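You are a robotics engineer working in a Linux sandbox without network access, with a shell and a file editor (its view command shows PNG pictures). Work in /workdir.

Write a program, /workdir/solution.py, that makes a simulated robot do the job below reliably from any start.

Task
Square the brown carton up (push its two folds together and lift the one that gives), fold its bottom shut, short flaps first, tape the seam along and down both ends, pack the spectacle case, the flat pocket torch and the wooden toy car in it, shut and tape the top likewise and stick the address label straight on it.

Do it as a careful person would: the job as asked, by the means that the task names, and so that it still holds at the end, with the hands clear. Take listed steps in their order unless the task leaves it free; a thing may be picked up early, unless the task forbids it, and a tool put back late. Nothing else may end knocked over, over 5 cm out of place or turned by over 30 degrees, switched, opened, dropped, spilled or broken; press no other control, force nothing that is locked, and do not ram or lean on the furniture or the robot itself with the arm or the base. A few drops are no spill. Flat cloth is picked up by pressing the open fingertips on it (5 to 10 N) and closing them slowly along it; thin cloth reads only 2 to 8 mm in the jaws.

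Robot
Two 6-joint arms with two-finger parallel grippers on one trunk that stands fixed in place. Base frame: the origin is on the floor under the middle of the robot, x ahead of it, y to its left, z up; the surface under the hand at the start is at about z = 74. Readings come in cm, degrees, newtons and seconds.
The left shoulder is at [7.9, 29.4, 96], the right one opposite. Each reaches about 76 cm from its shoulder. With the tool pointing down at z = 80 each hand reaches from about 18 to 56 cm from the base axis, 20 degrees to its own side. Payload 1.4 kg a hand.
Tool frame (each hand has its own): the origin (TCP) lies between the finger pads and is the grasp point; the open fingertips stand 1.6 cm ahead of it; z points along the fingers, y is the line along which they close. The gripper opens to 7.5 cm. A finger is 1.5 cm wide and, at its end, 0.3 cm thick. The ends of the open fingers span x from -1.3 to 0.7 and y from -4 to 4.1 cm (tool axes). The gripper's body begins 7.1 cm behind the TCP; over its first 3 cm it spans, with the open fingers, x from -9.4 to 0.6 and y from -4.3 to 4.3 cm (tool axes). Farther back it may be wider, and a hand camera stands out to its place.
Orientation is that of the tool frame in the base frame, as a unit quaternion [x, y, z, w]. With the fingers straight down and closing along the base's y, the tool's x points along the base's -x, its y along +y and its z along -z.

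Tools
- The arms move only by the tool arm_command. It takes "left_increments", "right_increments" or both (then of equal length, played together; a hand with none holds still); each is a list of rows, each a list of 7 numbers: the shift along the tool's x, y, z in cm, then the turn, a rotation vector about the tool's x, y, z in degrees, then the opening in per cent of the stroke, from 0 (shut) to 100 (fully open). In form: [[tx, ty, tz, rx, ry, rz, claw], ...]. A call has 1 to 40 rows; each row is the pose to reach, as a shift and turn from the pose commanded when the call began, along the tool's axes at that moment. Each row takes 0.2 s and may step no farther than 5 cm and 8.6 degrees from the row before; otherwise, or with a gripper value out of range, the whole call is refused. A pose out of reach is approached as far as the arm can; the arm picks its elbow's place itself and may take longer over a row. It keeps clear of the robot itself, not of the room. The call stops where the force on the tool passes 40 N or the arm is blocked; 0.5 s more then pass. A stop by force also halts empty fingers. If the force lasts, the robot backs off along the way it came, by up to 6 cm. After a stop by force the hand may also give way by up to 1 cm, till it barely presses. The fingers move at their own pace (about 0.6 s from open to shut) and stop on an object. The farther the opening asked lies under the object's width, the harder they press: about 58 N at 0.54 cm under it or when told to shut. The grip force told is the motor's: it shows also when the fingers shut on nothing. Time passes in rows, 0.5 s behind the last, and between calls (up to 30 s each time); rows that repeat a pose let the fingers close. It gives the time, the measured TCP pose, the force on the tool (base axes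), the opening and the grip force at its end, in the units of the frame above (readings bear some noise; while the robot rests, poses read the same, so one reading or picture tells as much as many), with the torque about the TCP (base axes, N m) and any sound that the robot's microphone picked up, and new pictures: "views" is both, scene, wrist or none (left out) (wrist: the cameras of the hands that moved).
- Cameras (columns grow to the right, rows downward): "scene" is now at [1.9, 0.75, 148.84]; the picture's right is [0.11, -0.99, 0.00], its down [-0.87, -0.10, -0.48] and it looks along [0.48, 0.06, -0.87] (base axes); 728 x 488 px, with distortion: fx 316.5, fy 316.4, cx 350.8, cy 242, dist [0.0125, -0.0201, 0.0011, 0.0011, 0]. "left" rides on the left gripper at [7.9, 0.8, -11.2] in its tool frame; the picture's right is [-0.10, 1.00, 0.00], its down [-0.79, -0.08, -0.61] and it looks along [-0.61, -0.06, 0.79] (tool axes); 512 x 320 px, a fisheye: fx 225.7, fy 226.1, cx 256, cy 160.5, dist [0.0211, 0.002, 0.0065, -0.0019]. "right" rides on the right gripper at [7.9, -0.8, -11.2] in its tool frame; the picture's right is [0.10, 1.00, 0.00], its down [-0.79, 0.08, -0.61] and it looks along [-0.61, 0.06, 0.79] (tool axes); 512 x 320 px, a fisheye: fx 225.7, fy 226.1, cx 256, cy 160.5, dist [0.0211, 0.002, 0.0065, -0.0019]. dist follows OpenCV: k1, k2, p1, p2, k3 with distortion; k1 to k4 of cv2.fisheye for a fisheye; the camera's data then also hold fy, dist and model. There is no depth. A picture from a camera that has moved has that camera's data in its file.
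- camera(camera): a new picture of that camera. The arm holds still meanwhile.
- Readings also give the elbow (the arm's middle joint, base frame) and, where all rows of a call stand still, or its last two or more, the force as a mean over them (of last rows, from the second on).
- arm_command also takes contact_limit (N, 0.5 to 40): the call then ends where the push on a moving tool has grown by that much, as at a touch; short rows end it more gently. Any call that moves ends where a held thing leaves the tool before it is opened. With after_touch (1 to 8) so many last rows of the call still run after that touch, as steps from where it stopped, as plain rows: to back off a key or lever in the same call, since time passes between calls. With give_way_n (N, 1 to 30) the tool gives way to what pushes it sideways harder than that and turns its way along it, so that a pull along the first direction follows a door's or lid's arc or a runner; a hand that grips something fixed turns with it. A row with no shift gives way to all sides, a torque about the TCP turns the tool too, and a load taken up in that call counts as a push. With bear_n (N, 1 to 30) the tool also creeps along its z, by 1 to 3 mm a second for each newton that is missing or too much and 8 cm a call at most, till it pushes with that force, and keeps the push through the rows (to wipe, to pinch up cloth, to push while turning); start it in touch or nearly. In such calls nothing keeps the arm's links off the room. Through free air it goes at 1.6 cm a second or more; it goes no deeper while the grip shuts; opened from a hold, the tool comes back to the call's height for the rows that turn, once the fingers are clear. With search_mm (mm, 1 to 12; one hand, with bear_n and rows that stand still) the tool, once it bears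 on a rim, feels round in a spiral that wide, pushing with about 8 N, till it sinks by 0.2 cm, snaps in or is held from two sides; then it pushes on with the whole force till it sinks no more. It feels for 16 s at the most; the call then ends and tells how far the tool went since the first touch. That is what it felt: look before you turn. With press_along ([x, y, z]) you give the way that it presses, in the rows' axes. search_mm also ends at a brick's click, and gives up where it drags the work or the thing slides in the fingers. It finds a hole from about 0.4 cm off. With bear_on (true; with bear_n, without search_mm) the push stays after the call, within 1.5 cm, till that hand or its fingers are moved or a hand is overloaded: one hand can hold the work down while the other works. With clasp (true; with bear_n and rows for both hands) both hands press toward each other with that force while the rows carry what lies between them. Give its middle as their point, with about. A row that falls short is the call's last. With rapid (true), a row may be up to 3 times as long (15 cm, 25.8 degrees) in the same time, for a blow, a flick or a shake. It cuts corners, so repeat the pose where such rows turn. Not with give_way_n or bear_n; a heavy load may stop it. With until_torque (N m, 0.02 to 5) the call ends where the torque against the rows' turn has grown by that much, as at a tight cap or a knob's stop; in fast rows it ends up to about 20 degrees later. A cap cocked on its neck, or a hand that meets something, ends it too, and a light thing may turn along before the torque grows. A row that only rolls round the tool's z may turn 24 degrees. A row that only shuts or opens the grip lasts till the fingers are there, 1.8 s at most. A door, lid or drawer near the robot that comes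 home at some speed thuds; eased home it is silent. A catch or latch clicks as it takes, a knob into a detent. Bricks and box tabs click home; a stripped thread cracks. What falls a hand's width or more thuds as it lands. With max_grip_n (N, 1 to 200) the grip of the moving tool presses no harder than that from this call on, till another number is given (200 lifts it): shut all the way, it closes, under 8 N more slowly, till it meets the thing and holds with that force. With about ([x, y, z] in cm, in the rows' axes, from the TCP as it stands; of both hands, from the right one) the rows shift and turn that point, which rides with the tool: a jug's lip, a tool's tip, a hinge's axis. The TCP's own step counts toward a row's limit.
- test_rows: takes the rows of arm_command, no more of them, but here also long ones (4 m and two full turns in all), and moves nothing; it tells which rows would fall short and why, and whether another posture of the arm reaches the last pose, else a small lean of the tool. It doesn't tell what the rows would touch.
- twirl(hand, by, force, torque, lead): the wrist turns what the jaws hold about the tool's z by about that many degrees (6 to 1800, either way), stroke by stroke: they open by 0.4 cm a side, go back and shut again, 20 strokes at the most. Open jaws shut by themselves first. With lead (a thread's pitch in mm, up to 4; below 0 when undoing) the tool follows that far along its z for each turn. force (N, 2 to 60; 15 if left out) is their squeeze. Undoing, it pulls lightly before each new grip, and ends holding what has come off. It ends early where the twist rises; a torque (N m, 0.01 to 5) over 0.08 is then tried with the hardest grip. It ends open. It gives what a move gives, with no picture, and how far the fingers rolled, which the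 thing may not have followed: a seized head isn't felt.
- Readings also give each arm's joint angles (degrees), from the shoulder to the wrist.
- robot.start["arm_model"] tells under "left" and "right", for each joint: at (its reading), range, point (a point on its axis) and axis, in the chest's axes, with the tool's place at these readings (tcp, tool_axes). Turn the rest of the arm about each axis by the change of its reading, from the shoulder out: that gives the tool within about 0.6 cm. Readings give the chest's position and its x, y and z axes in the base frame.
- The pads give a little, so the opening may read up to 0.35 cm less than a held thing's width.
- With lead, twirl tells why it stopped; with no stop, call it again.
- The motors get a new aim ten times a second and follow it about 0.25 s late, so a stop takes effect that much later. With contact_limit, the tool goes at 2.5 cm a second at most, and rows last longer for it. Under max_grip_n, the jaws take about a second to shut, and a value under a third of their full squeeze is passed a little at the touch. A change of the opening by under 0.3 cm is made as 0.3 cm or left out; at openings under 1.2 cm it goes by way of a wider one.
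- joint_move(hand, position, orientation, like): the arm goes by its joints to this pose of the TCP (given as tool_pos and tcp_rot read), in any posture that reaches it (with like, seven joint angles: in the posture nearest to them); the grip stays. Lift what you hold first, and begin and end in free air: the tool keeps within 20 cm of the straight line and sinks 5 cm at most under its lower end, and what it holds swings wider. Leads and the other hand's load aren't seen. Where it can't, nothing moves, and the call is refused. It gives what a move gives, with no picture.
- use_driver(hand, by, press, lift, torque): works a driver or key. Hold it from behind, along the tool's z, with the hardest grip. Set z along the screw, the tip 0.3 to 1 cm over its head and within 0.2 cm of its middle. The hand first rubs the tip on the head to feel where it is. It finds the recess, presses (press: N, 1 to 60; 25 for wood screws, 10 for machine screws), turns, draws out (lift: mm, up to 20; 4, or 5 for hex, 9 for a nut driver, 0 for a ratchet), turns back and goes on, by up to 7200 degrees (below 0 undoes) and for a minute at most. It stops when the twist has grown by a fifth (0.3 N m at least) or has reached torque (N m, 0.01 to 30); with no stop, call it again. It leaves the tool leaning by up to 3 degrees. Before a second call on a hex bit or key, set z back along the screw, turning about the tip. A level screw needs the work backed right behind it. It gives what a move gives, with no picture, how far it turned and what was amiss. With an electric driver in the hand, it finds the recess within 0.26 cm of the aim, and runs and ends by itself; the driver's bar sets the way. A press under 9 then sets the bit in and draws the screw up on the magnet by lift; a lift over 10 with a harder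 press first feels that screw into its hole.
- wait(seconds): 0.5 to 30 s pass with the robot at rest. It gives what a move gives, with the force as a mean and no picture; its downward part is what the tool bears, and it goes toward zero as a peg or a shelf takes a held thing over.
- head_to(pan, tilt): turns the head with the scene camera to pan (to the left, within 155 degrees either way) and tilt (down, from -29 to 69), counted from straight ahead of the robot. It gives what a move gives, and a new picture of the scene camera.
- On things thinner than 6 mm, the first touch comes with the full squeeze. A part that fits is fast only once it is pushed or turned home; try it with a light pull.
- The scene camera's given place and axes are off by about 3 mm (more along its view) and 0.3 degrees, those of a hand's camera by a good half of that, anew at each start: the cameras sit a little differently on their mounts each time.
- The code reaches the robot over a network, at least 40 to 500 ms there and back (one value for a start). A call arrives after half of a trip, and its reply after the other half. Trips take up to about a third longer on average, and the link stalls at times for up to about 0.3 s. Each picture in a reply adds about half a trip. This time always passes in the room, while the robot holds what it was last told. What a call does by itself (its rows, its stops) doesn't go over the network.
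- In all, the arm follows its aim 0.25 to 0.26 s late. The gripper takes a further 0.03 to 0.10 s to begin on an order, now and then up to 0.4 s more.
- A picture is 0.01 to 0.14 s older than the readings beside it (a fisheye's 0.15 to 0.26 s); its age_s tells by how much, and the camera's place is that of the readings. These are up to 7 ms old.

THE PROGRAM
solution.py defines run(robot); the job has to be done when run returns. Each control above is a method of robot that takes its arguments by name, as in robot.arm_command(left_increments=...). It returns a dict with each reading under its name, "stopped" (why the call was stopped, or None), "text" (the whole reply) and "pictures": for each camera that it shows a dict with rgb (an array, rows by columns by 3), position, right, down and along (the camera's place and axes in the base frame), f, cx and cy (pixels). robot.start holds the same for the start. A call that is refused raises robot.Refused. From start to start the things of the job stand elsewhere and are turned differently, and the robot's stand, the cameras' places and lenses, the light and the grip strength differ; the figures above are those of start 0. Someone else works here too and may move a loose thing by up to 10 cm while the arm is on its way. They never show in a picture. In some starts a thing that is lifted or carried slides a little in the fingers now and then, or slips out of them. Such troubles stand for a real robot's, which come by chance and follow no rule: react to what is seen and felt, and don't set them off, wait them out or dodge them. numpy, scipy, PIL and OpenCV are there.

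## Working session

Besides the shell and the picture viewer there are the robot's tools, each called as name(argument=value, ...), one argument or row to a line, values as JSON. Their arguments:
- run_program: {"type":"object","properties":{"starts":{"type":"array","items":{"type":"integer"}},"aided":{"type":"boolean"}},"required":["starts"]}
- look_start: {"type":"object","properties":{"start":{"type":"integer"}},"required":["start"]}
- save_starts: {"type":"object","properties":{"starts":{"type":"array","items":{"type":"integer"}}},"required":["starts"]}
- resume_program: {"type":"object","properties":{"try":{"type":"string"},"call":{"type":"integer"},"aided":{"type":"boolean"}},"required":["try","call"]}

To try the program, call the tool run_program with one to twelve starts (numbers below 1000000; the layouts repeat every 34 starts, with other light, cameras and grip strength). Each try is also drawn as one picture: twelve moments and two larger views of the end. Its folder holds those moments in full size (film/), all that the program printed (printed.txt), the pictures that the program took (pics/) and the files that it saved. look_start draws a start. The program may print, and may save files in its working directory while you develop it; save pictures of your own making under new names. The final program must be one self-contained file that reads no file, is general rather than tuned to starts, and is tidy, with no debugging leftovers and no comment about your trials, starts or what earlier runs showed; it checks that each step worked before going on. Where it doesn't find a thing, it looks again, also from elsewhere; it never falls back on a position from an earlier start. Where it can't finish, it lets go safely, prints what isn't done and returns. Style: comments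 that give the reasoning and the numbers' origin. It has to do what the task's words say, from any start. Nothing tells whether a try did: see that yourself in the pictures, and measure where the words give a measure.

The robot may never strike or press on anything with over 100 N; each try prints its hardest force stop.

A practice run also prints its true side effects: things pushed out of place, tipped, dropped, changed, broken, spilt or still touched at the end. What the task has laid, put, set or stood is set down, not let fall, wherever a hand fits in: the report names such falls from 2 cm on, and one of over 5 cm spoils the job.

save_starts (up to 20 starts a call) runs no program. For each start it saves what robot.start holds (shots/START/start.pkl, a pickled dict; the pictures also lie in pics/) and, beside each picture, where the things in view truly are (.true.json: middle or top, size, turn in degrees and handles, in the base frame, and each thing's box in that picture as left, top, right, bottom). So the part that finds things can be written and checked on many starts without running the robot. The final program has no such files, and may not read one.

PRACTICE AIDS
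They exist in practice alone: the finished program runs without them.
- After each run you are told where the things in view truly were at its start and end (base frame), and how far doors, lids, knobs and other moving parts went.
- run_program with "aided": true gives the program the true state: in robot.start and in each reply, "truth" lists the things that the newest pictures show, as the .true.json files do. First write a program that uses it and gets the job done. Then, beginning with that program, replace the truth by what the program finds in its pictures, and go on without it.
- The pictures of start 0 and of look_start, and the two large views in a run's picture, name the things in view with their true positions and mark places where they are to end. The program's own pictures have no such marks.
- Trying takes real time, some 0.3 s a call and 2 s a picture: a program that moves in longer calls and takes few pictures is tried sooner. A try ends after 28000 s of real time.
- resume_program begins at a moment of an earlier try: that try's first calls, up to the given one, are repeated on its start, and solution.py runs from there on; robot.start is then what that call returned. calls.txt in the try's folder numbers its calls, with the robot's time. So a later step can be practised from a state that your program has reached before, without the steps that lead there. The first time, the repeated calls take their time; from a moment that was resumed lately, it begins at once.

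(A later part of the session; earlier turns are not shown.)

```bash
cd /workdir && cat src/arms.py
```

```text
# ---------------------------------------------------------------- moving
class Failed(Exception):
    """A step did not work and the job cannot go on."""


class Stopped(Failed):
    """A move ended early: the hand met something, or lost what it held."""


def other(hand):
    return HANDS[hand == "left"]


def tip_at(p, R):
    """The tool pose that has the finger ends at p."""
    return pose(p - R @ TIP, R)


def pointing(p, pitch, azimuth, roll=0):
    """Finger ends at p, pointing down by pitch. With no roll the jaws are level and the camera is below."""
    z = heading(azimuth) * cos(pitch) - Z * sin(pitch)
    return tip_at(p, frame(z, y=heading(azimuth + 90)) @ rot(Z, roll))


def drawn_back(T, by):
    return T @ pose([0, 0, -by])


def steps(A, B, step, turn):
    d, a = gap(A, B)
    return max(1, int(np.ceil(max(d / step, a / turn) - 1e-6)))


ARMS_APART = 1.5  # the robot itself refuses to bring its arms closer than about this
Plan = namedtuple("Plan", "score choice way")


def feasible(plan, what, least=-1.0):
    """The balls round the hand are generous, so a plan may cut into them a little."""
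    if plan.score < least:
        raise Failed("found no way to " + what)
    return plan


class Arms:
    """Turns poses in the base frame into rows, and keeps track of what was commanded."""

    def __init__(self, robot):
        self.robot = robot
        self.note(robot.start)
        self.aim = {h: self.at(h) for h in HANDS}
        self.opening = {h: self.width(h) for h in HANDS}
        self.load = {h: np.zeros((0, 4)) for h in HANDS}  # balls round a held thing, in the tool frame
        self.blocks = {}
        self.random = np.random.default_rng(0)

    def note(self, reply):
        if "left_tool_pos" in reply:
            self.now = reply
        return reply

    def call(self, name, **args):
        return self.note(getattr(self.robot, name)(**args))

    def at(self, hand):
        return pose(self.now[hand + "_tool_pos"], Rot.from_quat(self.now[hand + "_tcp_rot"]).as_matrix())

    def tip(self, hand):
        return apply(self.at(hand), TIP)

    def width(self, hand):
        return self.now[hand + "_grip_width"]

    def force(self, hand):
        return vec(*self.now[hand + "_ft_force"])

    def play(self, paths, **options):
        """One row for each pose."""
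        count = max(map(len, paths.values()))
        paths = {h: p + p[-1:] * (count - len(p)) for h, p in paths.items()}
        for i in range(0, count, 40):
            for h, path in paths.items():
                moves = [inv(self.aim[h]) @ T for T in path[i:i + 40]]
                claw = float(np.clip(self.opening[h] / 0.075, 0, 100))
                options[h + "_increments"] = [[*M[:3, 3].tolist(), *rotvec(M[:3, :3]).tolist(), claw] for M in moves]
            reply = self.call("arm_command", **options)
            for h, path in paths.items():
                short = reply["stopped"] or h + " hand out of reach" in reply["text"]
                self.aim[h] = self.at(h) if short else path[i:i + 40][-1]
            if reply["stopped"]:
                raise Stopped("a move was stopped: %s" % reply["stopped"])

    def glide(self, left=(), right=(), step=2.5, turn=7, hold=0, **options):
        """Straight moves through the given poses, both hands in step."""
        ways = {h: list(w) for h, w in zip(HANDS, (left, right)) if len(w)}
        paths, last = {h: [] for h in ways}, dict(self.aim)
        for i in range(max(map(len, ways.values()))):
            goals = {h: w[min(i, len(w) - 1)] for h, w in ways.items()}
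            n = max(steps(last[h], T, step, turn) for h, T in goals.items())
            for h, T in goals.items():
                paths[h] += [blend(last[h], T, (k + 1) / n) for k in range(n)]
            last = goals
        self.play({h: p + p[-1:] * hold for h, p in paths.items()}, **options)

    def move(self, hand, *way, **options):
        self.glide(**{hand: way}, **options)

    def jaws(self, hand, opening, **options):
        self.opening[hand] = opening
        self.play({hand: [self.aim[hand]] * 3}, **options)

    def ahead(self, hand, T):
        """The command that brings the hand to T if it lags as it does now."""
        return T @ inv(self.at(hand)) @ self.aim[hand]

    def settle(self, goals, within=0.25, axes=(1, 1, 1), turn=False):
        """Makes up for the soft joints' lag till the readings are at the goals. Gives the lag by hand."""
        if turn:
            self.glide(**{h: [self.ahead(h, T)] for h, T in goals.items()})
        for _ in range(2):
            errors = {h: (T[:3, 3] - self.at(h)[:3, 3]) * axes for h, T in goals.items()}
            if max(np.linalg.norm(e) for e in errors.values()) < within:
                break
            self.glide(**{h: [shifted(self.aim[h], np.clip(e, -1.5, 1.5))] for h, e in errors.items()})
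        return {h: self.aim[h][:3, 3] - T[:3, 3] for h, T in goals.items()}

    def feel(self, hands, way, force=5.0, step=0.3, farthest=3.0):
        """Edges the hands on till each meets something. Gives where their finger ends then read.

        The hands must have come that way already, so that the joints' friction is in the first reading. Steps are
        short since an upright hand is as stiff as 30 N a centimetre.
        """
        before = {h: self.force(h) @ way for h in hands}
        going = list(hands)
        for _ in range(int(farthest / step)):
            self.glide(**{h: [shifted(self.aim[h], step * way)] for h in going})
            going = [h for h in going if before[h] - self.force(h) @ way < force]
            if not going:
                break
        return {h: self.tip(h) for h in hands}

    def body(self, hand):
        """Balls round an arm where it is now."""
        return self.shape(hand, solve(hand, self.at(hand))[0])

    def shape(self, hand, q, opening=None):
        """Balls round an arm and what it holds."""
        b = balls(hand, q, self.opening[hand] if opening is None else opening)
        load = self.load[hand]
        if len(load):
            b = np.vstack([np.column_stack([apply(chain(hand, q)[0], load[:, :3]), load[:, 3]]), b])
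        return b

    def shapes(self, hand, way, opening=None):
        return [self.shape(hand, solve(hand, T)[0], w) for T, w in zip(way, np.broadcast_to(opening, len(way)))]

    def clearance(self, hand, q, mate=None, skip=()):
        b = self.shape(hand, q)
        blocks = [k for name, ks in self.blocks.items() if name not in skip for k in ks]
        free = min(room(b, blocks), (b[:, 2] - b[:, 3]).min() - TABLE, own_room(hand, b))
        return free if mate is None else min(free, apart(b, mate) - ARMS_APART)

    def route(self, hand, goal):
        """Joint angles along a free way to a pose: straight if possible, else by two random trees."""
        mate = self.body(other(hand))
        ends = [np.clip(solve(hand, T)[0], Q_LO + 0.5, Q_HI - 0.5) for T in (self.aim[hand], goal)]
        tight = [self.clearance(hand, q, mate) for q in ends]
        places = [chain(hand, q)[0][:3, 3] for q in ends]

        def free(q):
            # 3 cm of room are kept, less close to an end that has less itself.
            p = chain(hand, q)[0][:3, 3]
            need = min([3.0] + [c - 0.3 + 0.15 * np.linalg.norm(p - e) for c, e in zip(tight, places)])
            return self.clearance(hand, q, mate) > need

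        def joined(a, b):
            n = int(np.abs((b - a) * vec(1, 1, 0.8, 0.5, 0.5, 0.4)).max() / 2) + 1
            return all(free(a + (b - a) * k / n) for k in sorted(range(1, n + 1), key=lambda k: -(k & -k)))

        if joined(*ends):
            return ends
        trees = [[(q, None)] for q in ends]
        lo = np.maximum(np.minimum(*ends) - 50, vec(-100, -60, -70, -80, -75, -112))
        hi = np.minimum(np.maximum(*ends) + 50, vec(100, 80, 80, 84, 75, 112))
        for k in range(3000):
            mine, theirs = trees[k % 2], trees[1 - k % 2]
            target = self.random.uniform(lo, hi)
            near = min(mine, key=lambda node: np.linalg.norm(node[0] - target))
            q = near[0] + (target - near[0]) * min(1, 35 / np.linalg.norm(target - near[0]))
            if not joined(near[0], q):
                continue
            mine.append((q, near))
            meet = min(theirs, key=lambda node: np.linalg.norm(node[0] - q))
            if joined(q, meet[0]):
                halves = [[], []]
                for half, node in zip(halves, (mine[-1], meet) if k % 2 == 0 else (meet, mine[-1])):
                    while node:
                        half.append(node[0])
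                        node = node[1]
                way = halves[0][::-1] + halves[1]
                for _ in range(40):
                    i, j = sorted(self.random.choice(len(way) - 1, 2))
                    a, b = (way[n] + (way[n + 1] - way[n]) * self.random.uniform() for n in (i, j))
                    if i < j and joined(a, b):
                        way[i + 1:j + 1] = [a, b]
                return way
        raise Failed("found no free way for the %s arm" % hand)

    def travel(self, hand, goal, step=4.0, turn=8.0, **options):
        """A move through free air, round whatever is known to stand there."""
        way = self.route(hand, goal)
        fine = [chain(hand, a + (b - a) * t)[0] for a, b in zip(way, way[1:])
                for t in np.linspace(0, 1, int(np.abs(b - a).max() * 1.5) + 2)[1:]][:-1] + [goal]
        path, last = [], self.aim[hand]
        for T, after in zip(fine, fine[1:] + [None]):
            if after is None or steps(last, after, step, turn) > 1:
                n = steps(last, T, step, turn)
                path += [blend(last, T, (k + 1) / n) for k in range(n)]
                last = T
        self.play({hand: path}, **options)

    def rate(self, hand, way, opening=None, skip=(), work=None, mates=None, floor=-99.0):
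        """The least room along a way, in cm; 5 degrees to a joint's limit count as 1 cm.

        For each pose, opening may give the jaws' width, work the blocks that the finger ends work on,
        and mates the other arm's balls.
        """
        blocks = [k for name, ks in self.blocks.items() if name not in skip for k in ks]
        worst, solved, held = 99.0, [], len(self.load[hand])
        for T in way:
            q, margin = solve(hand, T)
            worst = min(worst, margin / 5)
            if worst <= floor:
                return worst
            solved.append(q)
        for i, (q, width) in enumerate(zip(solved, np.broadcast_to(opening, len(way)))):
            b = self.shape(hand, q, width)
            # The finger ends are meant to touch; what lies behind them may come close, if it must.
            rest = np.delete(b[held:], FINGER_ENDS, 0)
            near = min(room(rest, work[i] if work else ()), (rest[:, 2] - rest[:, 3]).min() - TABLE)
            worst = min(worst, room(b, blocks), own_room(hand, b), 2.5 * near)
            if mates:
                worst = min(worst, apart(b, mates[i]) - ARMS_APART)
            if worst <= floor:
                break
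        return worst

    def choose(self, hand, make, choices, cost=None, enough=3.0, **rating):
        """Of the ways that make() gives for the choices (if any), the one with the most room, less its cost."""
        best = Plan(-99.0, None, None)
        priced = [(cost(*choice) if cost else 0, choice) for choice in itertools.product(*choices)]
        for price, choice in sorted(priced, key=lambda entry: entry[0]):
            way = make(*choice) if enough - price > best.score else None
            if way:
                score = min(enough, self.rate(hand, way, floor=best.score + price, **rating)) - price
                if score > best.score:
                    best = Plan(score, choice, way)
        return best

    def choose_both(self, make, choices, **options):
        """Ways that the two hands can go at the same time; choices and ways are given by hand."""
        alone = {h: self.choose(h, partial(make, h), choices, **options) for h in HANDS}
        best = Plan(-99.0, None, None)
        if min(plan.score for plan in alone.values()) <= best.score:
            return best
        for first in HANDS:
            score, choice, way = alone[first]
            second = other(first)
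            mates = self.shapes(first, way, options.get("opening"))
            mate = self.choose(second, partial(make, second), choices, mates=mates, **options)
            if min(score, mate.score) > best.score:
                best = Plan(min(score, mate.score), {first: choice, second: mate.choice}, {first: way, second: mate.way})
            if best.score >= min(plan.score for plan in alone.values()):
                break
        return best
```

```bash
cd /workdir && cat src/see.py src/steps1.py
```

```text
# ---------------------------------------------------------------- seeing
# Colours as log(red / green) and log(blue / green), less those of the table. That cancels the
# light and the camera's cast: what is left varies by about 0.03.
TINTS = {"table": (0, 0), "card": (0.4, -0.16), "tape": (0.6, -0.5), "red": (0.98, 0.28), "blue": (-0.22, 0.55),
         "lime": (-0.6, -0.5), "grey": (0.17, 0.17), "floor": (0.7, 0)}


def log_colours(rgb):
    c = np.log(cv2.GaussianBlur(rgb, (0, 0), 0.8).astype(np.float32) + 4)
    return np.dstack([c[..., 0] - c[..., 1], c[..., 2] - c[..., 1], c[..., 1]])


def table_colour(rgb):
    """The colour of the dull green table, or None if hardly any of it shows."""
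    c = log_colours(rgb)
    green = (np.abs(c[..., 0] + 0.18) < 0.15) & (np.abs(c[..., 1] + 0.3) < 0.2)
    return np.median(c[green], 0) if green.mean() > 0.03 else None


def corners(block):
    return apply(block.T, np.array(list(itertools.product((-1, 1), repeat=3))) * block.half)


def prism(T, outline, low, high):
    """The points of an outline in the xy plane of T, at two heights."""
    return apply(T, [[x, y, z] for x, y in outline for z in (low, high)])


def oblong(length, width, round_by=0.0):
    return [(i * (length / 2 - a), j * (width / 2 - b)) for i in (-1, 1) for j in (-1, 1)
            for a, b in ((round_by, 0), (0, round_by))]


def circle(x, y, radius):
    return [(x + radius * cos(a), y + radius * sin(a)) for a in range(0, 360, 20)]


def lying(x, y, yaw):
    return pose([x, y, TABLE], rot(Z, yaw))


def grown(mask, by):
    return cv2.dilate(mask.astype(np.uint8), cv2.getStructuringElement(cv2.MORPH_ELLIPSE, (2 * by + 1,) * 2)) > 0


class Sight(View):
    """A view whose pixels are sorted by colour. Things are found by fitting their outlines to these."""

    def __init__(self, pic, table):
        super().__init__(pic)
        c = log_colours(self.rgb) - table
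        self.light = c[..., 2]
        self.kinds = np.argmin([np.hypot(c[..., 0] - a, c[..., 1] - b) for a, b in TINTS.values()], 0)
        # The fingers are so dark that their tint means nothing.
        self.kinds[self.light < -2.0] = list(TINTS).index("grey")

    def mask(self, *names):
        return np.isin(self.kinds, [list(TINTS).index(name) for name in names])

    def draw(self, solids, window=None, zoom=1):
        """The silhouette of convex solids, each given by its points, within a window (x, y, width, height)."""
        x, y, w, h = window or (0, 0, *self.kinds.shape[::-1])
        canvas = np.zeros((h * zoom, w * zoom), np.uint8)
        px = ((self.project(np.vstack(solids)) - (x, y) + 0.5) * zoom - 0.5) * 16
        for part in np.split(px.round().astype(np.int32), np.cumsum([len(s) for s in solids])[:-1]):
            cv2.fillConvexPoly(canvas, cv2.convexHull(part), 1, shift=4)
        return canvas

    def behind(self, spheres, margin=1.5):
        """The pixels that these balls may cover."""
        cube = np.array([unit(d) for d in itertools.product((-1, 0, 1), repeat=3) if any(d)])
        ahead = [b for b in spheres if (b[:3] - self.T[:3, 3]) @ self.T[:3, 2] > b[3] + margin]
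        return self.draw([b[:3] + (b[3] + margin) * cube for b in ahead]) > 0 if ahead else self.kinds < 0

    def blobs(self, mask, z, least):
        """The middles, on the level z, of the three largest patches that cover at least so many square cm."""
        _, _, stats, middles = cv2.connectedComponentsWithStats(mask.astype(np.uint8))
        found = []
        for i in 1 + np.argsort(-stats[1:, 4])[:3]:
            p = self.on_plane(middles[i], z * Z)[0]
            if stats[i, 4] * (np.linalg.norm(p - self.T[:3, 3]) / self.K[0, 0]) ** 2 > least:
                found.append(p)
        return found

    def fit(self, score, solids, starts, spread):
        """The parameters whose silhouette gathers the most score (1 for the thing, -1 against it, 0 unknown).

        The search begins at the best of the starts; what the picture leaves open stays there. Also gives
        the shares of the silhouette that speak for it and against it.
        """
        score, spread = score.astype(np.float32), np.asarray(spread, float)
        start = np.asarray(max(starts, key=lambda p: score[self.draw(solids(*p)) > 0].sum()), float)
        window = cv2.boundingRect(grown(self.draw(solids(*start)), 25).astype(np.uint8))
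        x, y, w, h = window
        if not w:
            return start, 0.0, 1.0
        zoom = 3 if w * h < 12000 else 2
        fine = cv2.resize(score[y:y + h, x:x + w], None, fx=zoom, fy=zoom)

        def loss(p):
            inside = self.draw(solids(*p), window, zoom)
            return 5 * np.sum(((p - start) / spread) ** 2) - cv2.mean(fine, inside)[0] * cv2.countNonZero(inside) / zoom**2

        best = start
        for size in (1, -0.5, 0.25):
            simplex = np.vstack([best, best + np.diag(spread * size)])
            options = dict(initial_simplex=simplex, xatol=0.05, fatol=0.5, maxfev=70 * len(start))
            best = minimize(loss, best, method="Nelder-Mead", options=options).x
        inside = fine[self.draw(solids(*best), window, zoom) > 0]
        return (best, np.mean(inside > 0.5), np.mean(inside < -0.5)) if len(inside) else (start, 0.0, 1.0)

    def search(self, score, solids, seeds, yaws, least):
        """The pose on the table of a thing whose solids(pose) lie round one of the seeds, or None."""
        for p in seeds:
            found, share, against = self.fit(score, lambda *place: solids(lying(*place)),
                                             [(p[0], p[1], yaw) for yaw in yaws], (2, 2, 12))
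            if share > least and against < 0.12:
                return lying(*found)
        return None

    def table(self):
        """The outline of the table top in the base frame."""
        solid = cv2.morphologyEx(self.mask("table").astype(np.uint8), cv2.MORPH_OPEN, np.ones((7, 7)))
        hull = cv2.convexHull(cv2.findNonZero(solid))
        return cv2.convexHull(self.on_plane(hull[:, 0], TABLE * Z)[:, :2].astype(np.float32))


# The things to pack: colour and size.
GOODS = {"spectacle case": ("red", (14.8, 5.2, 3.4)), "wooden toy car": ("lime", (9.6, 4.9, 3.8)),
         "flat pocket torch": ("blue", (10.0, 5.0, 3.0))}


def good_solids(name, T):
    length, width, height = GOODS[name][1]
    if name == "wooden toy car":  # a low body between the wheels, with a cabin on it
        return [prism(T, oblong(9.2, 3.2), 1.0, 2.3), prism(T, oblong(3.4, 2.8), 2.3, height - 0.2)]
    return [prism(T, oblong(length, width, 0.7), 0.4, height - 0.4)]


def find_good(name, sight, allowed):
    own = sight.mask(GOODS[name][0]) & allowed
    seeds = sight.blobs(own, TABLE + 2, 12)
    return sight.search(own * 1.0 - sight.mask("table"), partial(good_solids, name), seeds, range(0, 180, 15), 0.45)


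# The tape gun's frame has its origin in the roller, x from the handle toward the roller, y to the side
# of the roll, and z along the roller. Sizes from the pictures.
ROLLER, ROLL, ROLL_RADIUS, HANDLE_Y, GUN_HALF = 1.2, vec(-10.45, 5.75, 0), 5.3, 3.2, 2.9


def gun_solids(G):
    handle = [(x - 23.05, y + HANDLE_Y) for x, y in oblong(13.1, 2.2)]
    return [prism(G, circle(*ROLL[:2], ROLL_RADIUS), -2.45, 2.45), prism(G, handle, -1.6, 1.6)]


def gun_blocks(G):
    return [Block(G @ pose([-8, 5, 0]), (18, 12.5, 5.8)), Block(G @ pose([-23, HANDLE_Y, 0]), (13, 2.4, 3.4))]


def find_gun(sight, allowed):
    own = sight.mask("tape", "blue") & allowed
    from_roll = pose(GUN_HALF * Z - ROLL)
    seeds = sight.blobs(sight.mask("tape") & allowed, TABLE + 4, 25)
    T = sight.search(own * 1.0 - sight.mask("table"), lambda T: gun_solids(T @ from_roll), seeds, range(0, 360, 10), 0.6)
    return None if T is None else T @ from_roll


def flat_solids(T):
    return [prism(T, oblong(LENGTH + WIDTH, HEIGHT + 2 * FLAP - 0.3), 0.1, 1.1)]


def find_flat_carton(sight, allowed):
    """The middle of the flat carton, with x along its walls toward the robot's right."""
    own = sight.mask("card") & allowed
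    seeds = sight.blobs(own, TABLE + 1, 300)
    return sight.search(own * 1.0 - sight.mask("table"), flat_solids, seeds, range(-170, -9, 10), 0.5)


# The label, with x toward its yellow head, lies on top of its feeder and juts out at the other end.
LABEL, FEEDER = (11.4, 7.6), (11.8, 12.0, 7.5)


def label_solids(T):
    return [prism(T, oblong(*LABEL), 0, 0)]


def feeder_blocks(label):
    return [Block(label @ pose([2.6, 0, -FEEDER[2] / 2]), FEEDER), Block(label, (*LABEL, 0.2))]


def find_label(sight, allowed):
    z = TABLE + FEEDER[2]
    white = sight.mask("grey") & (sight.light > 0.15) & allowed
    head = sight.mask("tape") & grown(white, 6)
    # Closing the mask fills the print in.
    own = ~grown(~grown(white | head, 3), 3)
    for p in sight.blobs(head, z, 2):
        def solids(T):
            return [prism(T @ pose([-4.7, 0, 0]), oblong(*LABEL), FEEDER[2], FEEDER[2])]
        T = sight.search(own * 2.0 - 1, solids, [p], range(0, 360, 10), 0.85)
        if T is not None:
            return T @ pose([-4.7, 0, FEEDER[2]])
    return None


# The leaflet stands like a roof, with x pointing away from the robot: its width, front foot, ridge and back foot.
LEAFLET, FOOT, RIDGE, BACK = 42.0, vec(-10.4, 0, 0), vec(5.3, 0, 26.5), vec(8.9, 0, 0)


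def leaflet_solids(T):
    return [apply(T, [p + side * LEAFLET / 2 * Y for side in (-1, 1) for p in (FOOT, RIDGE, BACK)])]


def leaflet_blocks(T):
    return [Block(T @ pose((p + RIDGE) / 2, frame(RIDGE - p, y=Y)), (0.6, LEAFLET, np.linalg.norm(RIDGE - p)))
            for p in (FOOT, BACK)]


def find_leaflet(sight, allowed):
    own = (sight.mask("grey") & (sight.light > 0.1) | sight.mask("card", "tape")) & allowed
    seeds = sight.blobs(own, TABLE + 3, 150)
    return sight.search(own * 1.0 - sight.mask("table"), leaflet_solids, seeds, range(-40, 41, 10), 0.1)


def upright_blocks(size, T):
    return [Block(T @ pose(size[2] / 2 * Z), size)]


# For each thing: how it is found, its outline for the cameras and its room for the arms. They are looked
# for in this order, since the later ones share colours with the earlier ones.
Kind = namedtuple("Kind", "find solids blocks")
KINDS = {"carton": Kind(find_flat_carton, flat_solids, partial(upright_blocks, (LENGTH + WIDTH, HEIGHT + 2 * FLAP, 1.2))),
         "tape gun": Kind(find_gun, gun_solids, gun_blocks),
         **{name: Kind(partial(find_good, name), partial(good_solids, name), partial(upright_blocks, size))
            for name, (_, size) in GOODS.items()},
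         "leaflet": Kind(find_leaflet, leaflet_solids, leaflet_blocks),
         "label": Kind(find_label, label_solids, feeder_blocks)}


# ---------------------------------------------------------------- keeping track
# Both arms turned out to the sides, and head poses (pan, tilt). From the first, the whole table shows.
PARKED = {hand: chain(hand, vec(yaw, -5, 5, 80, 0, 0))[0] for hand, yaw in zip(HANDS, (82, -82))}
HEAD_POSES = [(-12, 58), (20, 55), (-40, 55), (-12, 40)]
OPEN = 7.5


class Job(Arms):
    """The arms, and what is known about the things on the table."""

    def __init__(self, robot):
        super().__init__(robot)
        self.places, self.colours, self.head = {}, {}, None
        self.outline = self.carton = self.bench = self.gun_home = self.gun_spot = None
        self.reserved = np.zeros((0, 4))  # balls round what the coming moves will sweep over

    def put(self, name, T):
        self.places[name], self.blocks[name] = T, KINDS[name].blocks(T)

    def remove(self, name):
        self.places.pop(name, None)
        self.blocks.pop(name, None)

    def put_carton(self, carton):
        self.remove("carton")
        self.carton, self.blocks["carton"] = carton, carton.hull()

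    def reserve(self, spheres=np.zeros((0, 4))):
        self.reserved = spheres[spheres[:, 2] - spheres[:, 3] < TABLE + 8]

    def others(self, *names):
        return [block for name, blocks in self.blocks.items() if name not in names for block in blocks]

    def inside_edge(self, points):
        """How far the points all are within the table's edge."""
        return min(cv2.pointPolygonTest(self.outline, (float(p[0]), float(p[1])), True) for p in points)

    def park(self, *hands):
        for hand in hands:
            if gap(self.aim[hand], PARKED[hand])[0] > 1:
                self.travel(hand, PARKED[hand])

    def look(self, camera="scene", head=HEAD_POSES[0]):
        if camera == "scene" and head != self.head:
            reply, self.head = self.call("head_to", pan=head[0], tilt=head[1]), head
        else:
            reply = self.call("camera", camera=camera)
        pic = reply["pictures"][camera]
        colour = table_colour(pic["rgb"])
        if colour is not None:
            self.colours[camera] = colour
        if not self.colours:
            raise Failed("cannot see the table")
        return Sight(pic, self.colours.get(camera, next(iter(self.colours.values()))))

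    def find(self, name, sight):
        """Looks for a thing where no other one is known to be. Tells whether it showed."""
        known = self.places.get(name)
        if sight.fisheye:
            allowed = sight.draw([prism(known, circle(0, 0, 32), 0, 0)]) > 0
        else:
            allowed = grown(sight.draw([prism(pose(TABLE * Z), self.outline[:, 0], 0, 0)]), 3)
        solids = [solid for n, T in self.places.items() if n != name for solid in KINDS[n].solids(T)]
        if solids:
            allowed &= ~grown(sight.draw(solids), 3)
        T = KINDS[name].find(sight, allowed)
        if T is not None:
            # The goods are the same from either end: keep the end that was meant.
            turn = 180 if name in GOODS and known is not None and T[:3, 0] @ known[:3, 0] < 0 else 0
            self.put(name, T @ pose(0 * Z, rot(Z, turn)))
        return T is not None

    def search(self, *names):
        """Looks for things with the head, from pose to pose and with the free arms out of the way."""
        self.park(*[hand for hand in HANDS if not len(self.load[hand])])
        for head in HEAD_POSES:
            sight = self.look(head=head)
            if self.outline is None:
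                self.outline = sight.table()
            names = [name for name in names if not self.find(name, sight)]
            if not names:
                return
        raise Failed("cannot find the " + ", ".join(names))

    def see_carton(self, guess, shear=0, around=1.5):
        """Fits the carton's place on the table, and its shear within so many degrees. None if it doesn't fit."""
        def model(x, y, yaw, more=0):
            return guess.but(shear=guess.shear + more).moved(vec(x, y, 0), yaw).resting()

        for head in HEAD_POSES[:3]:
            sight = self.look(head=head)
            hidden = sight.behind(np.vstack([self.body(hand) for hand in HANDS]), 0.7) & ~sight.mask("table")
            score = np.where(sight.mask("card", "tape"), 1.0, np.where(hidden, 0.0, -1.0))
            shifts = np.linspace(-around, around, 2 * int(around / 2.5) + 1)
            shears = [(more,) for more in np.linspace(-shear, shear, 5)] if shear else [()]
            starts = [(x, y, 0, *more) for x in shifts for y in shifts for more in shears]
            found, share, against = sight.fit(score, lambda *p: model(*p).panels(), starts, (2, 2, 8, 10)[:len(starts[0])])
            drawn = sight.draw(model(*found).panels())
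            known = [solid for name, T in self.places.items() for solid in KINDS[name].solids(T)]
            beside = sight.mask("card") & grown(drawn, 20) & ~grown(drawn | sight.draw(known), 2)
            if TRACE: print("      fit %.2f %.2f %.3f" % (share, against, beside.sum() / drawn.sum()))
            if share > 0.4 and against < 0.08 and beside.sum() < 0.06 * drawn.sum():
                self.put_carton(model(*found))
                return self.carton
        return self.see_carton(guess, shear, 10) if around < 10 else None


def choose_bench(job):
    """Where the carton is to stand for folding and taping.

    By the arms' reach, the right hand can draw the tape gun along a seam that heads about -55 degrees
    through (46, -20) while the left one holds the flaps. It gives way to the table's edge, the feeder and the leaflet.
    """
    def worth(x, y, yaw):
        body = Block(lying(x, y, yaw) @ pose(10 * Z), (LENGTH + 0.7, WIDTH + 0.7, 20))
        free = room(body.balls(), job.blocks["label"] + job.blocks["leaflet"])
        edge = job.inside_edge(corners(body))
        return min(free, 6) + 2 * min(edge, 1) - 0.25 * abs(x - 46) - 0.15 * abs(y + 20) - 0.2 * abs(yaw + 55)

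    return lying(*max(itertools.product(range(38, 51), range(-28, -11, 2), (-50, -55, -60, -65)), key=lambda p: worth(*p)))


def bench_room(job):
    """The part of the table that the carton takes up at the bench, with room for shearing it and for the tape gun."""
    return Block(job.bench @ pose(-1.5 * X), (41, 23, 40))
```

```bash
cd /workdir && cat src/steps2.py src/steps5.py
```

```text
# ---------------------------------------------------------------- loose things
HOVER = 4.5  # the finger ends then pass 2 cm over the tallest of the goods


def good_grip(end, lean, along=0.0, side=0.0):
    """The hand across a thing's width, leaning toward one end, with the finger ends 1.1 cm over the table."""
    R = rot(X, side) @ frame(vec(end * sin(lean), 0, -cos(lean)), x=-end * X)
    return pose([-end * along, 0, 1.1 + 1.6 * cos(lean) + 0.6 * sin(abs(lean)) + 3.5 * sin(abs(side))], R)


def gun_grip(lean, along, flip):
    """The hand on the gun's handle, leaning toward the roller. With flip -1 the camera is on the roller's side."""
    return pose([along, HANDLE_Y, -0.3], frame(vec(sin(lean), 0, -cos(lean)), y=flip * Y))


# Only with this grip, near the roll and with the camera forward, does the wrist reach all along the seam.
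TAPING_GRIP = gun_grip(20, -19.5, -1)


def come_down(T):
    return [shifted(T, HOVER * Z), T]


def take(job, name, plan, widths, force):
    """Picks a thing up and gives the hand and its grip, which plan(place) chooses.

    The hand's own camera has the last word, as the thing may have been moved and the hand is not quite where it reads.
    """
    for _ in range(6):
        place = job.places[name]
        hand, grip = plan(place)
        job.opening[hand] = OPEN
        job.travel(hand, come_down(place @ grip)[0])
        if not job.find(name, job.look(hand)):
            job.search(name)
            continue
        moved, twist = gap(job.places[name] @ grip, place @ grip)
        if moved > 2.5 or twist > 15:
            continue
        over, goal = come_down(job.places[name] @ grip)
        job.settle({hand: over}, turn=True)
        job.move(hand, job.ahead(hand, goal), step=1.2)
        job.settle({hand: goal}, 0.4)
        job.jaws(hand, 0, max_grip_n=force)
        if widths[0] < job.width(hand) < widths[1]:
            job.remove(name)
            job.load[hand] = filled(KINDS[name].blocks(inv(grip) @ pose(0 * Z)))
            return hand, grip
        let_go(job, hand)
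    raise Failed("cannot get hold of the " + name)


def let_go(job, hand, opening=OPEN, rise=HOVER + 1):
    job.jaws(hand, opening, max_grip_n=200)
    job.load[hand] = job.load[hand][:0]
    job.move(hand, shifted(job.aim[hand], rise * Z))


def set_down(job, name, hand, grip, place):
    over, goal = come_down(place @ grip)
    job.travel(hand, over, step=3, turn=6)
    job.move(hand, shifted(goal, 1.2 * Z), step=1.5)
    job.move(hand, shifted(job.ahead(hand, goal), -0.1 * Z), step=0.6, hold=1)
    let_go(job, hand)
    job.put(name, place)


def again_if_lost(step):
    """Repeats a step with a loose thing if that slipped out of the fingers, once it is found again."""
    def repeated(job, name, *args):
        for left in range(3, -1, -1):
            try:
                return step(job, name, *args)
            except Stopped:
                holding = [hand for hand in HANDS if len(job.load[hand])]
                if not left or any(job.width(hand) > 1 for hand in holding):
                    raise
                for hand in holding:
                    let_go(job, hand, rise=2)
                job.search(name)
    return repeated


def take_good(job, name, hands=HANDS, leans=(0, 15, 30, 45, 55)):
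    length, width, _ = GOODS[name][1]

    def plan(place):
        plans = {hand: good_plan(job, name, place, hand, leans) for hand in hands}
        hand = max(plans, key=lambda h: plans[h].score)
        return hand, good_grip(*feasible(plans[hand], "reach the " + name, -4).choice)

    # The car's body is 1.7 cm narrower than its wheels.
    hand, grip = take(job, name, plan, (width - 2.3, width + 0.7), 35)
    job.move(hand, shifted(job.aim[hand], HOVER * Z), step=1.5)
    return hand, grip


def good_plan(job, name, place, hand, leans):
    far = len(leans) > 2
    return job.choose(hand, lambda *c: come_down(place @ good_grip(*c)),
                      [(1, -1), leans, (0, 1.5, 3) if far else (0,), (0, -12, 12) if far else (0,)],
                      cost=lambda end, lean, along, side: 0.015 * lean + 0.3 * along + 0.08 * abs(side),
                      enough=2.0, opening=OPEN, skip=[name])


def out_of_the_way(job, name, place):
    """How far a thing at this place is from the room that the work needs."""
    spheres = filled(KINDS[name].blocks(place))
    free = room(spheres, [bench_room(job)])
    return min(free, apart(spheres, job.reserved) - 1) if len(job.reserved) and free > -9 else free


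def lies_clear(job, name, place):
    spheres = filled(KINDS[name].blocks(place))
    return room(spheres, job.others(name)) > 2 and job.inside_edge(spheres) > 3


@again_if_lost
def move_good(job, name, wanted):
    """Lays one of the goods on the nearest free spot that is wanted(place)."""
    start = job.places[name]
    hand, grip = take_good(job, name)

    def way(x, y, yaw):
        place = lying(x, y, yaw)
        good = solve(hand, place @ grip)[1] > 3 and lies_clear(job, name, place) and wanted(place)
        return good and come_down(place @ grip)

    plan = job.choose(hand, way, [range(22, 62, 3), range(-9, 46, 3), range(0, 360, 30)], enough=2.0, opening=OPEN,
                      cost=lambda x, y, yaw: 0.02 * math.dist((x, y), start[:2, 3]))
    set_down(job, name, hand, grip, lying(*plan.choice) if plan.score > -1.5 else start)
    feasible(plan, "put the %s aside" % name, -1.5)


def gun_at(x, y, yaw):
    """The lying gun whose handle is gripped at (x, y)."""
    return lying(x, y, yaw) @ pose([19.5, -HANDLE_Y, GUN_HALF])


def take_gun(job, plan):
    def noted(place):
        job.gun_spot = place
        return "right", plan(place)

    grip = take(job, "tape gun", noted, (1.6, 3.0), 200)[1]
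    if job.gun_home is None:
        job.gun_home = job.gun_spot
    job.move("right", shifted(job.aim["right"], (HOVER + 1) * Z), step=1.5)
    return grip


@again_if_lost
def move_gun(job, name, goal):
    """Lays the gun at goal(), with a grip that the wrist can keep at both places."""
    def plan(place):
        there = goal()
        found = job.choose("right", lambda *c: come_down(place @ gun_grip(*c)) + come_down(there @ gun_grip(*c)),
                           [(20, 30, 40, 50), (-21, -24), (1, -1)], enough=2.0, opening=OPEN, skip=[name],
                           cost=lambda lean, along, flip: 0.01 * lean - 0.2 * (along + 21))
        return gun_grip(*feasible(found, "move the tape gun", -2).choice)

    grip = take_gun(job, plan)
    set_down(job, name, "right", grip, goal())


def gun_ready(job):
    """The spot nearest to the gun, out of the way, where it can be taken with the taping grip."""
    start = (job.places["tape gun"] @ TAPING_GRIP)[:2, 3]

    def way(*place):
        gun = gun_at(*place)
        good = solve("right", gun @ TAPING_GRIP)[1] > 4 and lies_clear(job, "tape gun", gun)
        good = good and out_of_the_way(job, "tape gun", gun) > 1.5
        return good and come_down(gun @ TAPING_GRIP) + come_down(gun @ gun_grip(30, -21, 1))

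    return job.choose("right", way, [range(24, 50, 2), range(-74, -44, 2), range(0, 91, 10)], enough=2.0, opening=OPEN,
                      cost=lambda x, y, yaw: 0.02 * math.dist((x, y), start) + 0.005 * yaw, skip=["tape gun"])


def ready_gun(job):
    """Moves the gun out of the way and within reach of the taping grip, unless it lies so."""
    gun = job.places["tape gun"]
    if out_of_the_way(job, "tape gun", gun) < 0 or job.rate("right", come_down(gun @ TAPING_GRIP), OPEN, ["tape gun"]) < 0.6:
        spot = gun_at(*feasible(gun_ready(job), "lay the tape gun ready").choice)
        move_gun(job, "tape gun", lambda: spot)


def make_room(job):
    """Moves aside the loose things that are in the way. Tells whether there were any."""
    names = [name for name in [*GOODS, "tape gun"] if name in job.places and out_of_the_way(job, name, job.places[name]) < 0]
    for name in sorted(names, key=lambda n: -job.places[n][1, 3]):
        if name in GOODS:
            move_good(job, name, lambda place: out_of_the_way(job, name, place) > 1.5)
        else:
            ready_gun(job)
    return bool(names)


# ---------------------------------------------------------------- turning over
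# Between two finger ends the carton swings as on an axle. This point of the end walls is about level with its centre of
# mass and nearer, so that the carton comes to hang with its far wall down once it is lifted by 5.5 cm.
AXLE, LIFT = vec(0, -4.2, -1.6), 8.0


def laid_over(carton, shift):
    """The carton after that quarter turn and a shift, seen from its open end."""
    T = turned(carton.T, carton.seam, -90, apply(carton.T, AXLE)) @ pose(0 * Z, rot(X, 180))
    return Carton(T, carton.shear, carton.lower, carton.upper).moved(shift).resting()


def squeezing(hand, T, force, carton):
    return loaded(hand, T, (-force * OUTWARD[hand] * carton.seam, apply(T, TIP)))


def clasp_plan(job, shift, skip=()):
    """The hands only shift, for the carton slides out between finger ends that turn. They keep out of its swing."""
    carton = job.carton
    swing = Block(carton.T @ pose(AXLE + 4 * Z), (LENGTH + 2 * CARD, 28, 36))

    def way(hand, pitch, inward, roll):
        out = OUTWARD[hand] * X
        R = frame(cos(inward) * (cos(pitch) * Y - sin(pitch) * Z) - sin(inward) * out, x=-out) @ rot(Z, roll)
        T, out = carton.T @ tip_at(AXLE + out * (LENGTH / 2 + 0.9), R), OUTWARD[hand] * carton.seam
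        held = [T, shifted(T, LIFT * Z), shifted(T, shift + 0.8 * Z)]
        if all(solve(hand, squeezing(hand, H, 22, carton))[1] > 2 for H in held):
            return [shifted(T, 3 * out), *held, shifted(held[-1], 4 * out + 2 * Z)]

    work = [[swing]] * 3 + [laid_over(carton, shift).blocks()] * 2
    return job.choose_both(way, [range(0, 91, 15), (35, 45, 60, 75), (0, 90, -90, 180)], opening=0, enough=2.5, work=work,
                           cost=lambda pitch, inward, roll: 0.01 * (75 - inward), skip=["carton", *skip])


def choose_lying_place(job):
    """How far to shift the carton so that it can be stood up again, were the loose things away. Reserves the room."""
    loose, best = ["tape gun", *GOODS], (-99, None, None)
    for along, across in sorted(itertools.product((0, -4, 4, 8), (0, 4, 8, 12)), key=lambda p: math.dist(p, (0, 4))):
        shift = along * job.carton.seam + across * job.carton.across
        cartons = carton_way(job, laid_over(job.carton, shift), loose)
        spheres = np.vstack([filled(c.blocks()) for c in cartons[:-1]])
        score = min(room(spheres, job.others("carton", *loose) + TRUNK) - 0.5, job.inside_edge([cartons[0].middle]) - 7)
        plans = []
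        for plan in (lambda: stand_plan(job, cartons, loose), lambda: clasp_plan(job, shift, loose)):
            if score > best[0]:
                plans.append(plan())
                score = min(score, plans[-1].score)
        if score > best[0]:
            ways = [("left", plans[0].way), *plans[1].way.items()]
            best = (score, shift, np.vstack([spheres, *[b for hand, way in ways for b in job.shapes(hand, way, 0)]]))
        if score > 0.5:
            break
    if best[1] is None:
        raise Failed("found no place to turn the carton over")
    job.reserve(best[2])
    return best[1]


def lay_over(job, shift, force):
    """Lifts the carton between the hands till it has swung round, and lays it on its far wall."""
    carton, plan = job.carton, feasible(clasp_plan(job, shift), "clasp the carton", -2)
    for hand in HANDS:
        job.opening[hand] = 0
        job.travel(hand, plan.way[hand][0])
    if still_there(job):
        stages = [(1, 0), (1, force), (1, force), (2, force), (3, force), (3, 0)]
        job.glide(**{h: [squeezing(h, plan.way[h][i], push, carton) for i, push in stages] for h in HANDS}, step=0.7)
        job.glide(**{hand: plan.way[hand][-1:] for hand in HANDS}, step=1.5)
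        job.put_carton(laid_over(carton, shift))


def turn_over(job):
    """A quarter turn between the hands, and another one by a flap."""
    shift = choose_lying_place(job)
    make_room(job)
    lay_over(job, shift, 18)
    job.reserve()
    see_again(job)
    job.park("right")
    stand_up(job)
    steer(job, "left")
    grip = inv(job.carton.hinge(1)) @ job.aim["left"]
    job.put_carton(job.carton.folded(1, 0))
    job.move("left", job.carton.hinge(1) @ grip, step=1.2, turn=4)
    off_flap(job, "left", 1)
    job.park("left")
    see_again(job)


# ---------------------------------------------------------------- packing
def in_carton(carton, along, across, height, tilt=0.0):
    """The hand pointing down into the carton with its camera toward the left end and its finger ends at that height over
    the bottom. It is 20.2 cm long, so it fits no other way. A tilt takes the finger ends toward the far wall."""
    p = carton.middle + along * carton.seam + across * carton.across + (height - HEIGHT / 2) * Z
    return tip_at(p, rot(carton.seam, tilt) @ frame(-Z, x=-carton.seam))


def packing_way(carton, across, height, tilt, ease):
    """The hand goes in with room on the fingers' side. Then it shifts till they touch the flap there, which leaves all
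    the spare 1.8 cm to the camera, whatever the errors. Over the carton it leans as far as the arm's reach asks."""
    rim = HEIGHT + FLAP
    return [in_carton(carton, -0.5, 0, rim + 3.5, ease), in_carton(carton, -0.5, 0, rim - 4, ease / 3),
            in_carton(carton, -0.5, 0, rim - 8.5), in_carton(carton, 2.0, 0, rim - 8.5), in_carton(carton, 1.6, 0, height + 6),
            in_carton(carton, 1.4, across, height + 4.5, tilt), in_carton(carton, 1.4, across, height + 1, tilt)]


# Where each thing goes: how far from the middle toward the far wall, on how high a bed, and the hand's tilt. The hand is
# too long to reach the carton's ends, so there are two lanes only and the torch lies on the case.
PACKING = {"spectacle case": (3.7, 0, 10), "wooden toy car": (-3.7, 0, -10), "flat pocket torch": (3.4, 3.4, 3)}


def shows_inside(job, name):
    sight = job.look("right")
    mouth = prism(job.carton.T, oblong(LENGTH - 2, WIDTH - 2), -3, 0)
    return np.count_nonzero(sight.mask(GOODS[name][0]) & (sight.draw([mouth]) > 0)) > 150


@again_if_lost
def pack_good(job, name):
    def upright(place):
        return good_plan(job, name, place, "right", (0, 6)).score > 0.3

    for _ in range(3):
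        if not upright(job.places[name]):
            move_good(job, name, upright)
    job.park("left")
    take_good(job, name, ["right"], (0, 6))
    across, bed, tilt = PACKING[name]
    for _ in range(4):
        plan = feasible(job.choose("right", lambda ease: packing_way(job.carton, across, bed + 1.3, tilt, ease), [range(0, 31, 6)],
                                   cost=lambda ease: 0.04 * ease, enough=2.0, opening=job.width("right"), skip=["carton"]),
                        "reach into the carton")
        job.travel("right", plan.way[0], step=3, turn=6)
        if still_there(job):
            break
    job.settle({"right": plan.way[0]}, turn=True)
    job.move("right", *[job.ahead("right", T) for T in plan.way[1:3]], step=1.5, turn=4)
    job.move("right", *[job.ahead("right", T) for T in plan.way[3:]], step=1.2, turn=4)
    if TRACE: probe(job, 'inside')
    job.feel(["right"], -Z, farthest=2.2)
    if TRACE: probe(job, 'down')
    job.jaws("right", job.width("right") + (1.0 if name != "wooden toy car" else 1.4), max_grip_n=200)
    job.load["right"] = job.load["right"][:0]
    job.move("right", *plan.way[-2:-4:-1], in_carton(job.carton, 1.2, 0, 11), *plan.way[1::-1], step=1.5, turn=4)
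    if not shows_inside(job, name):
        raise Failed("the %s does not show in the carton" % name)
```

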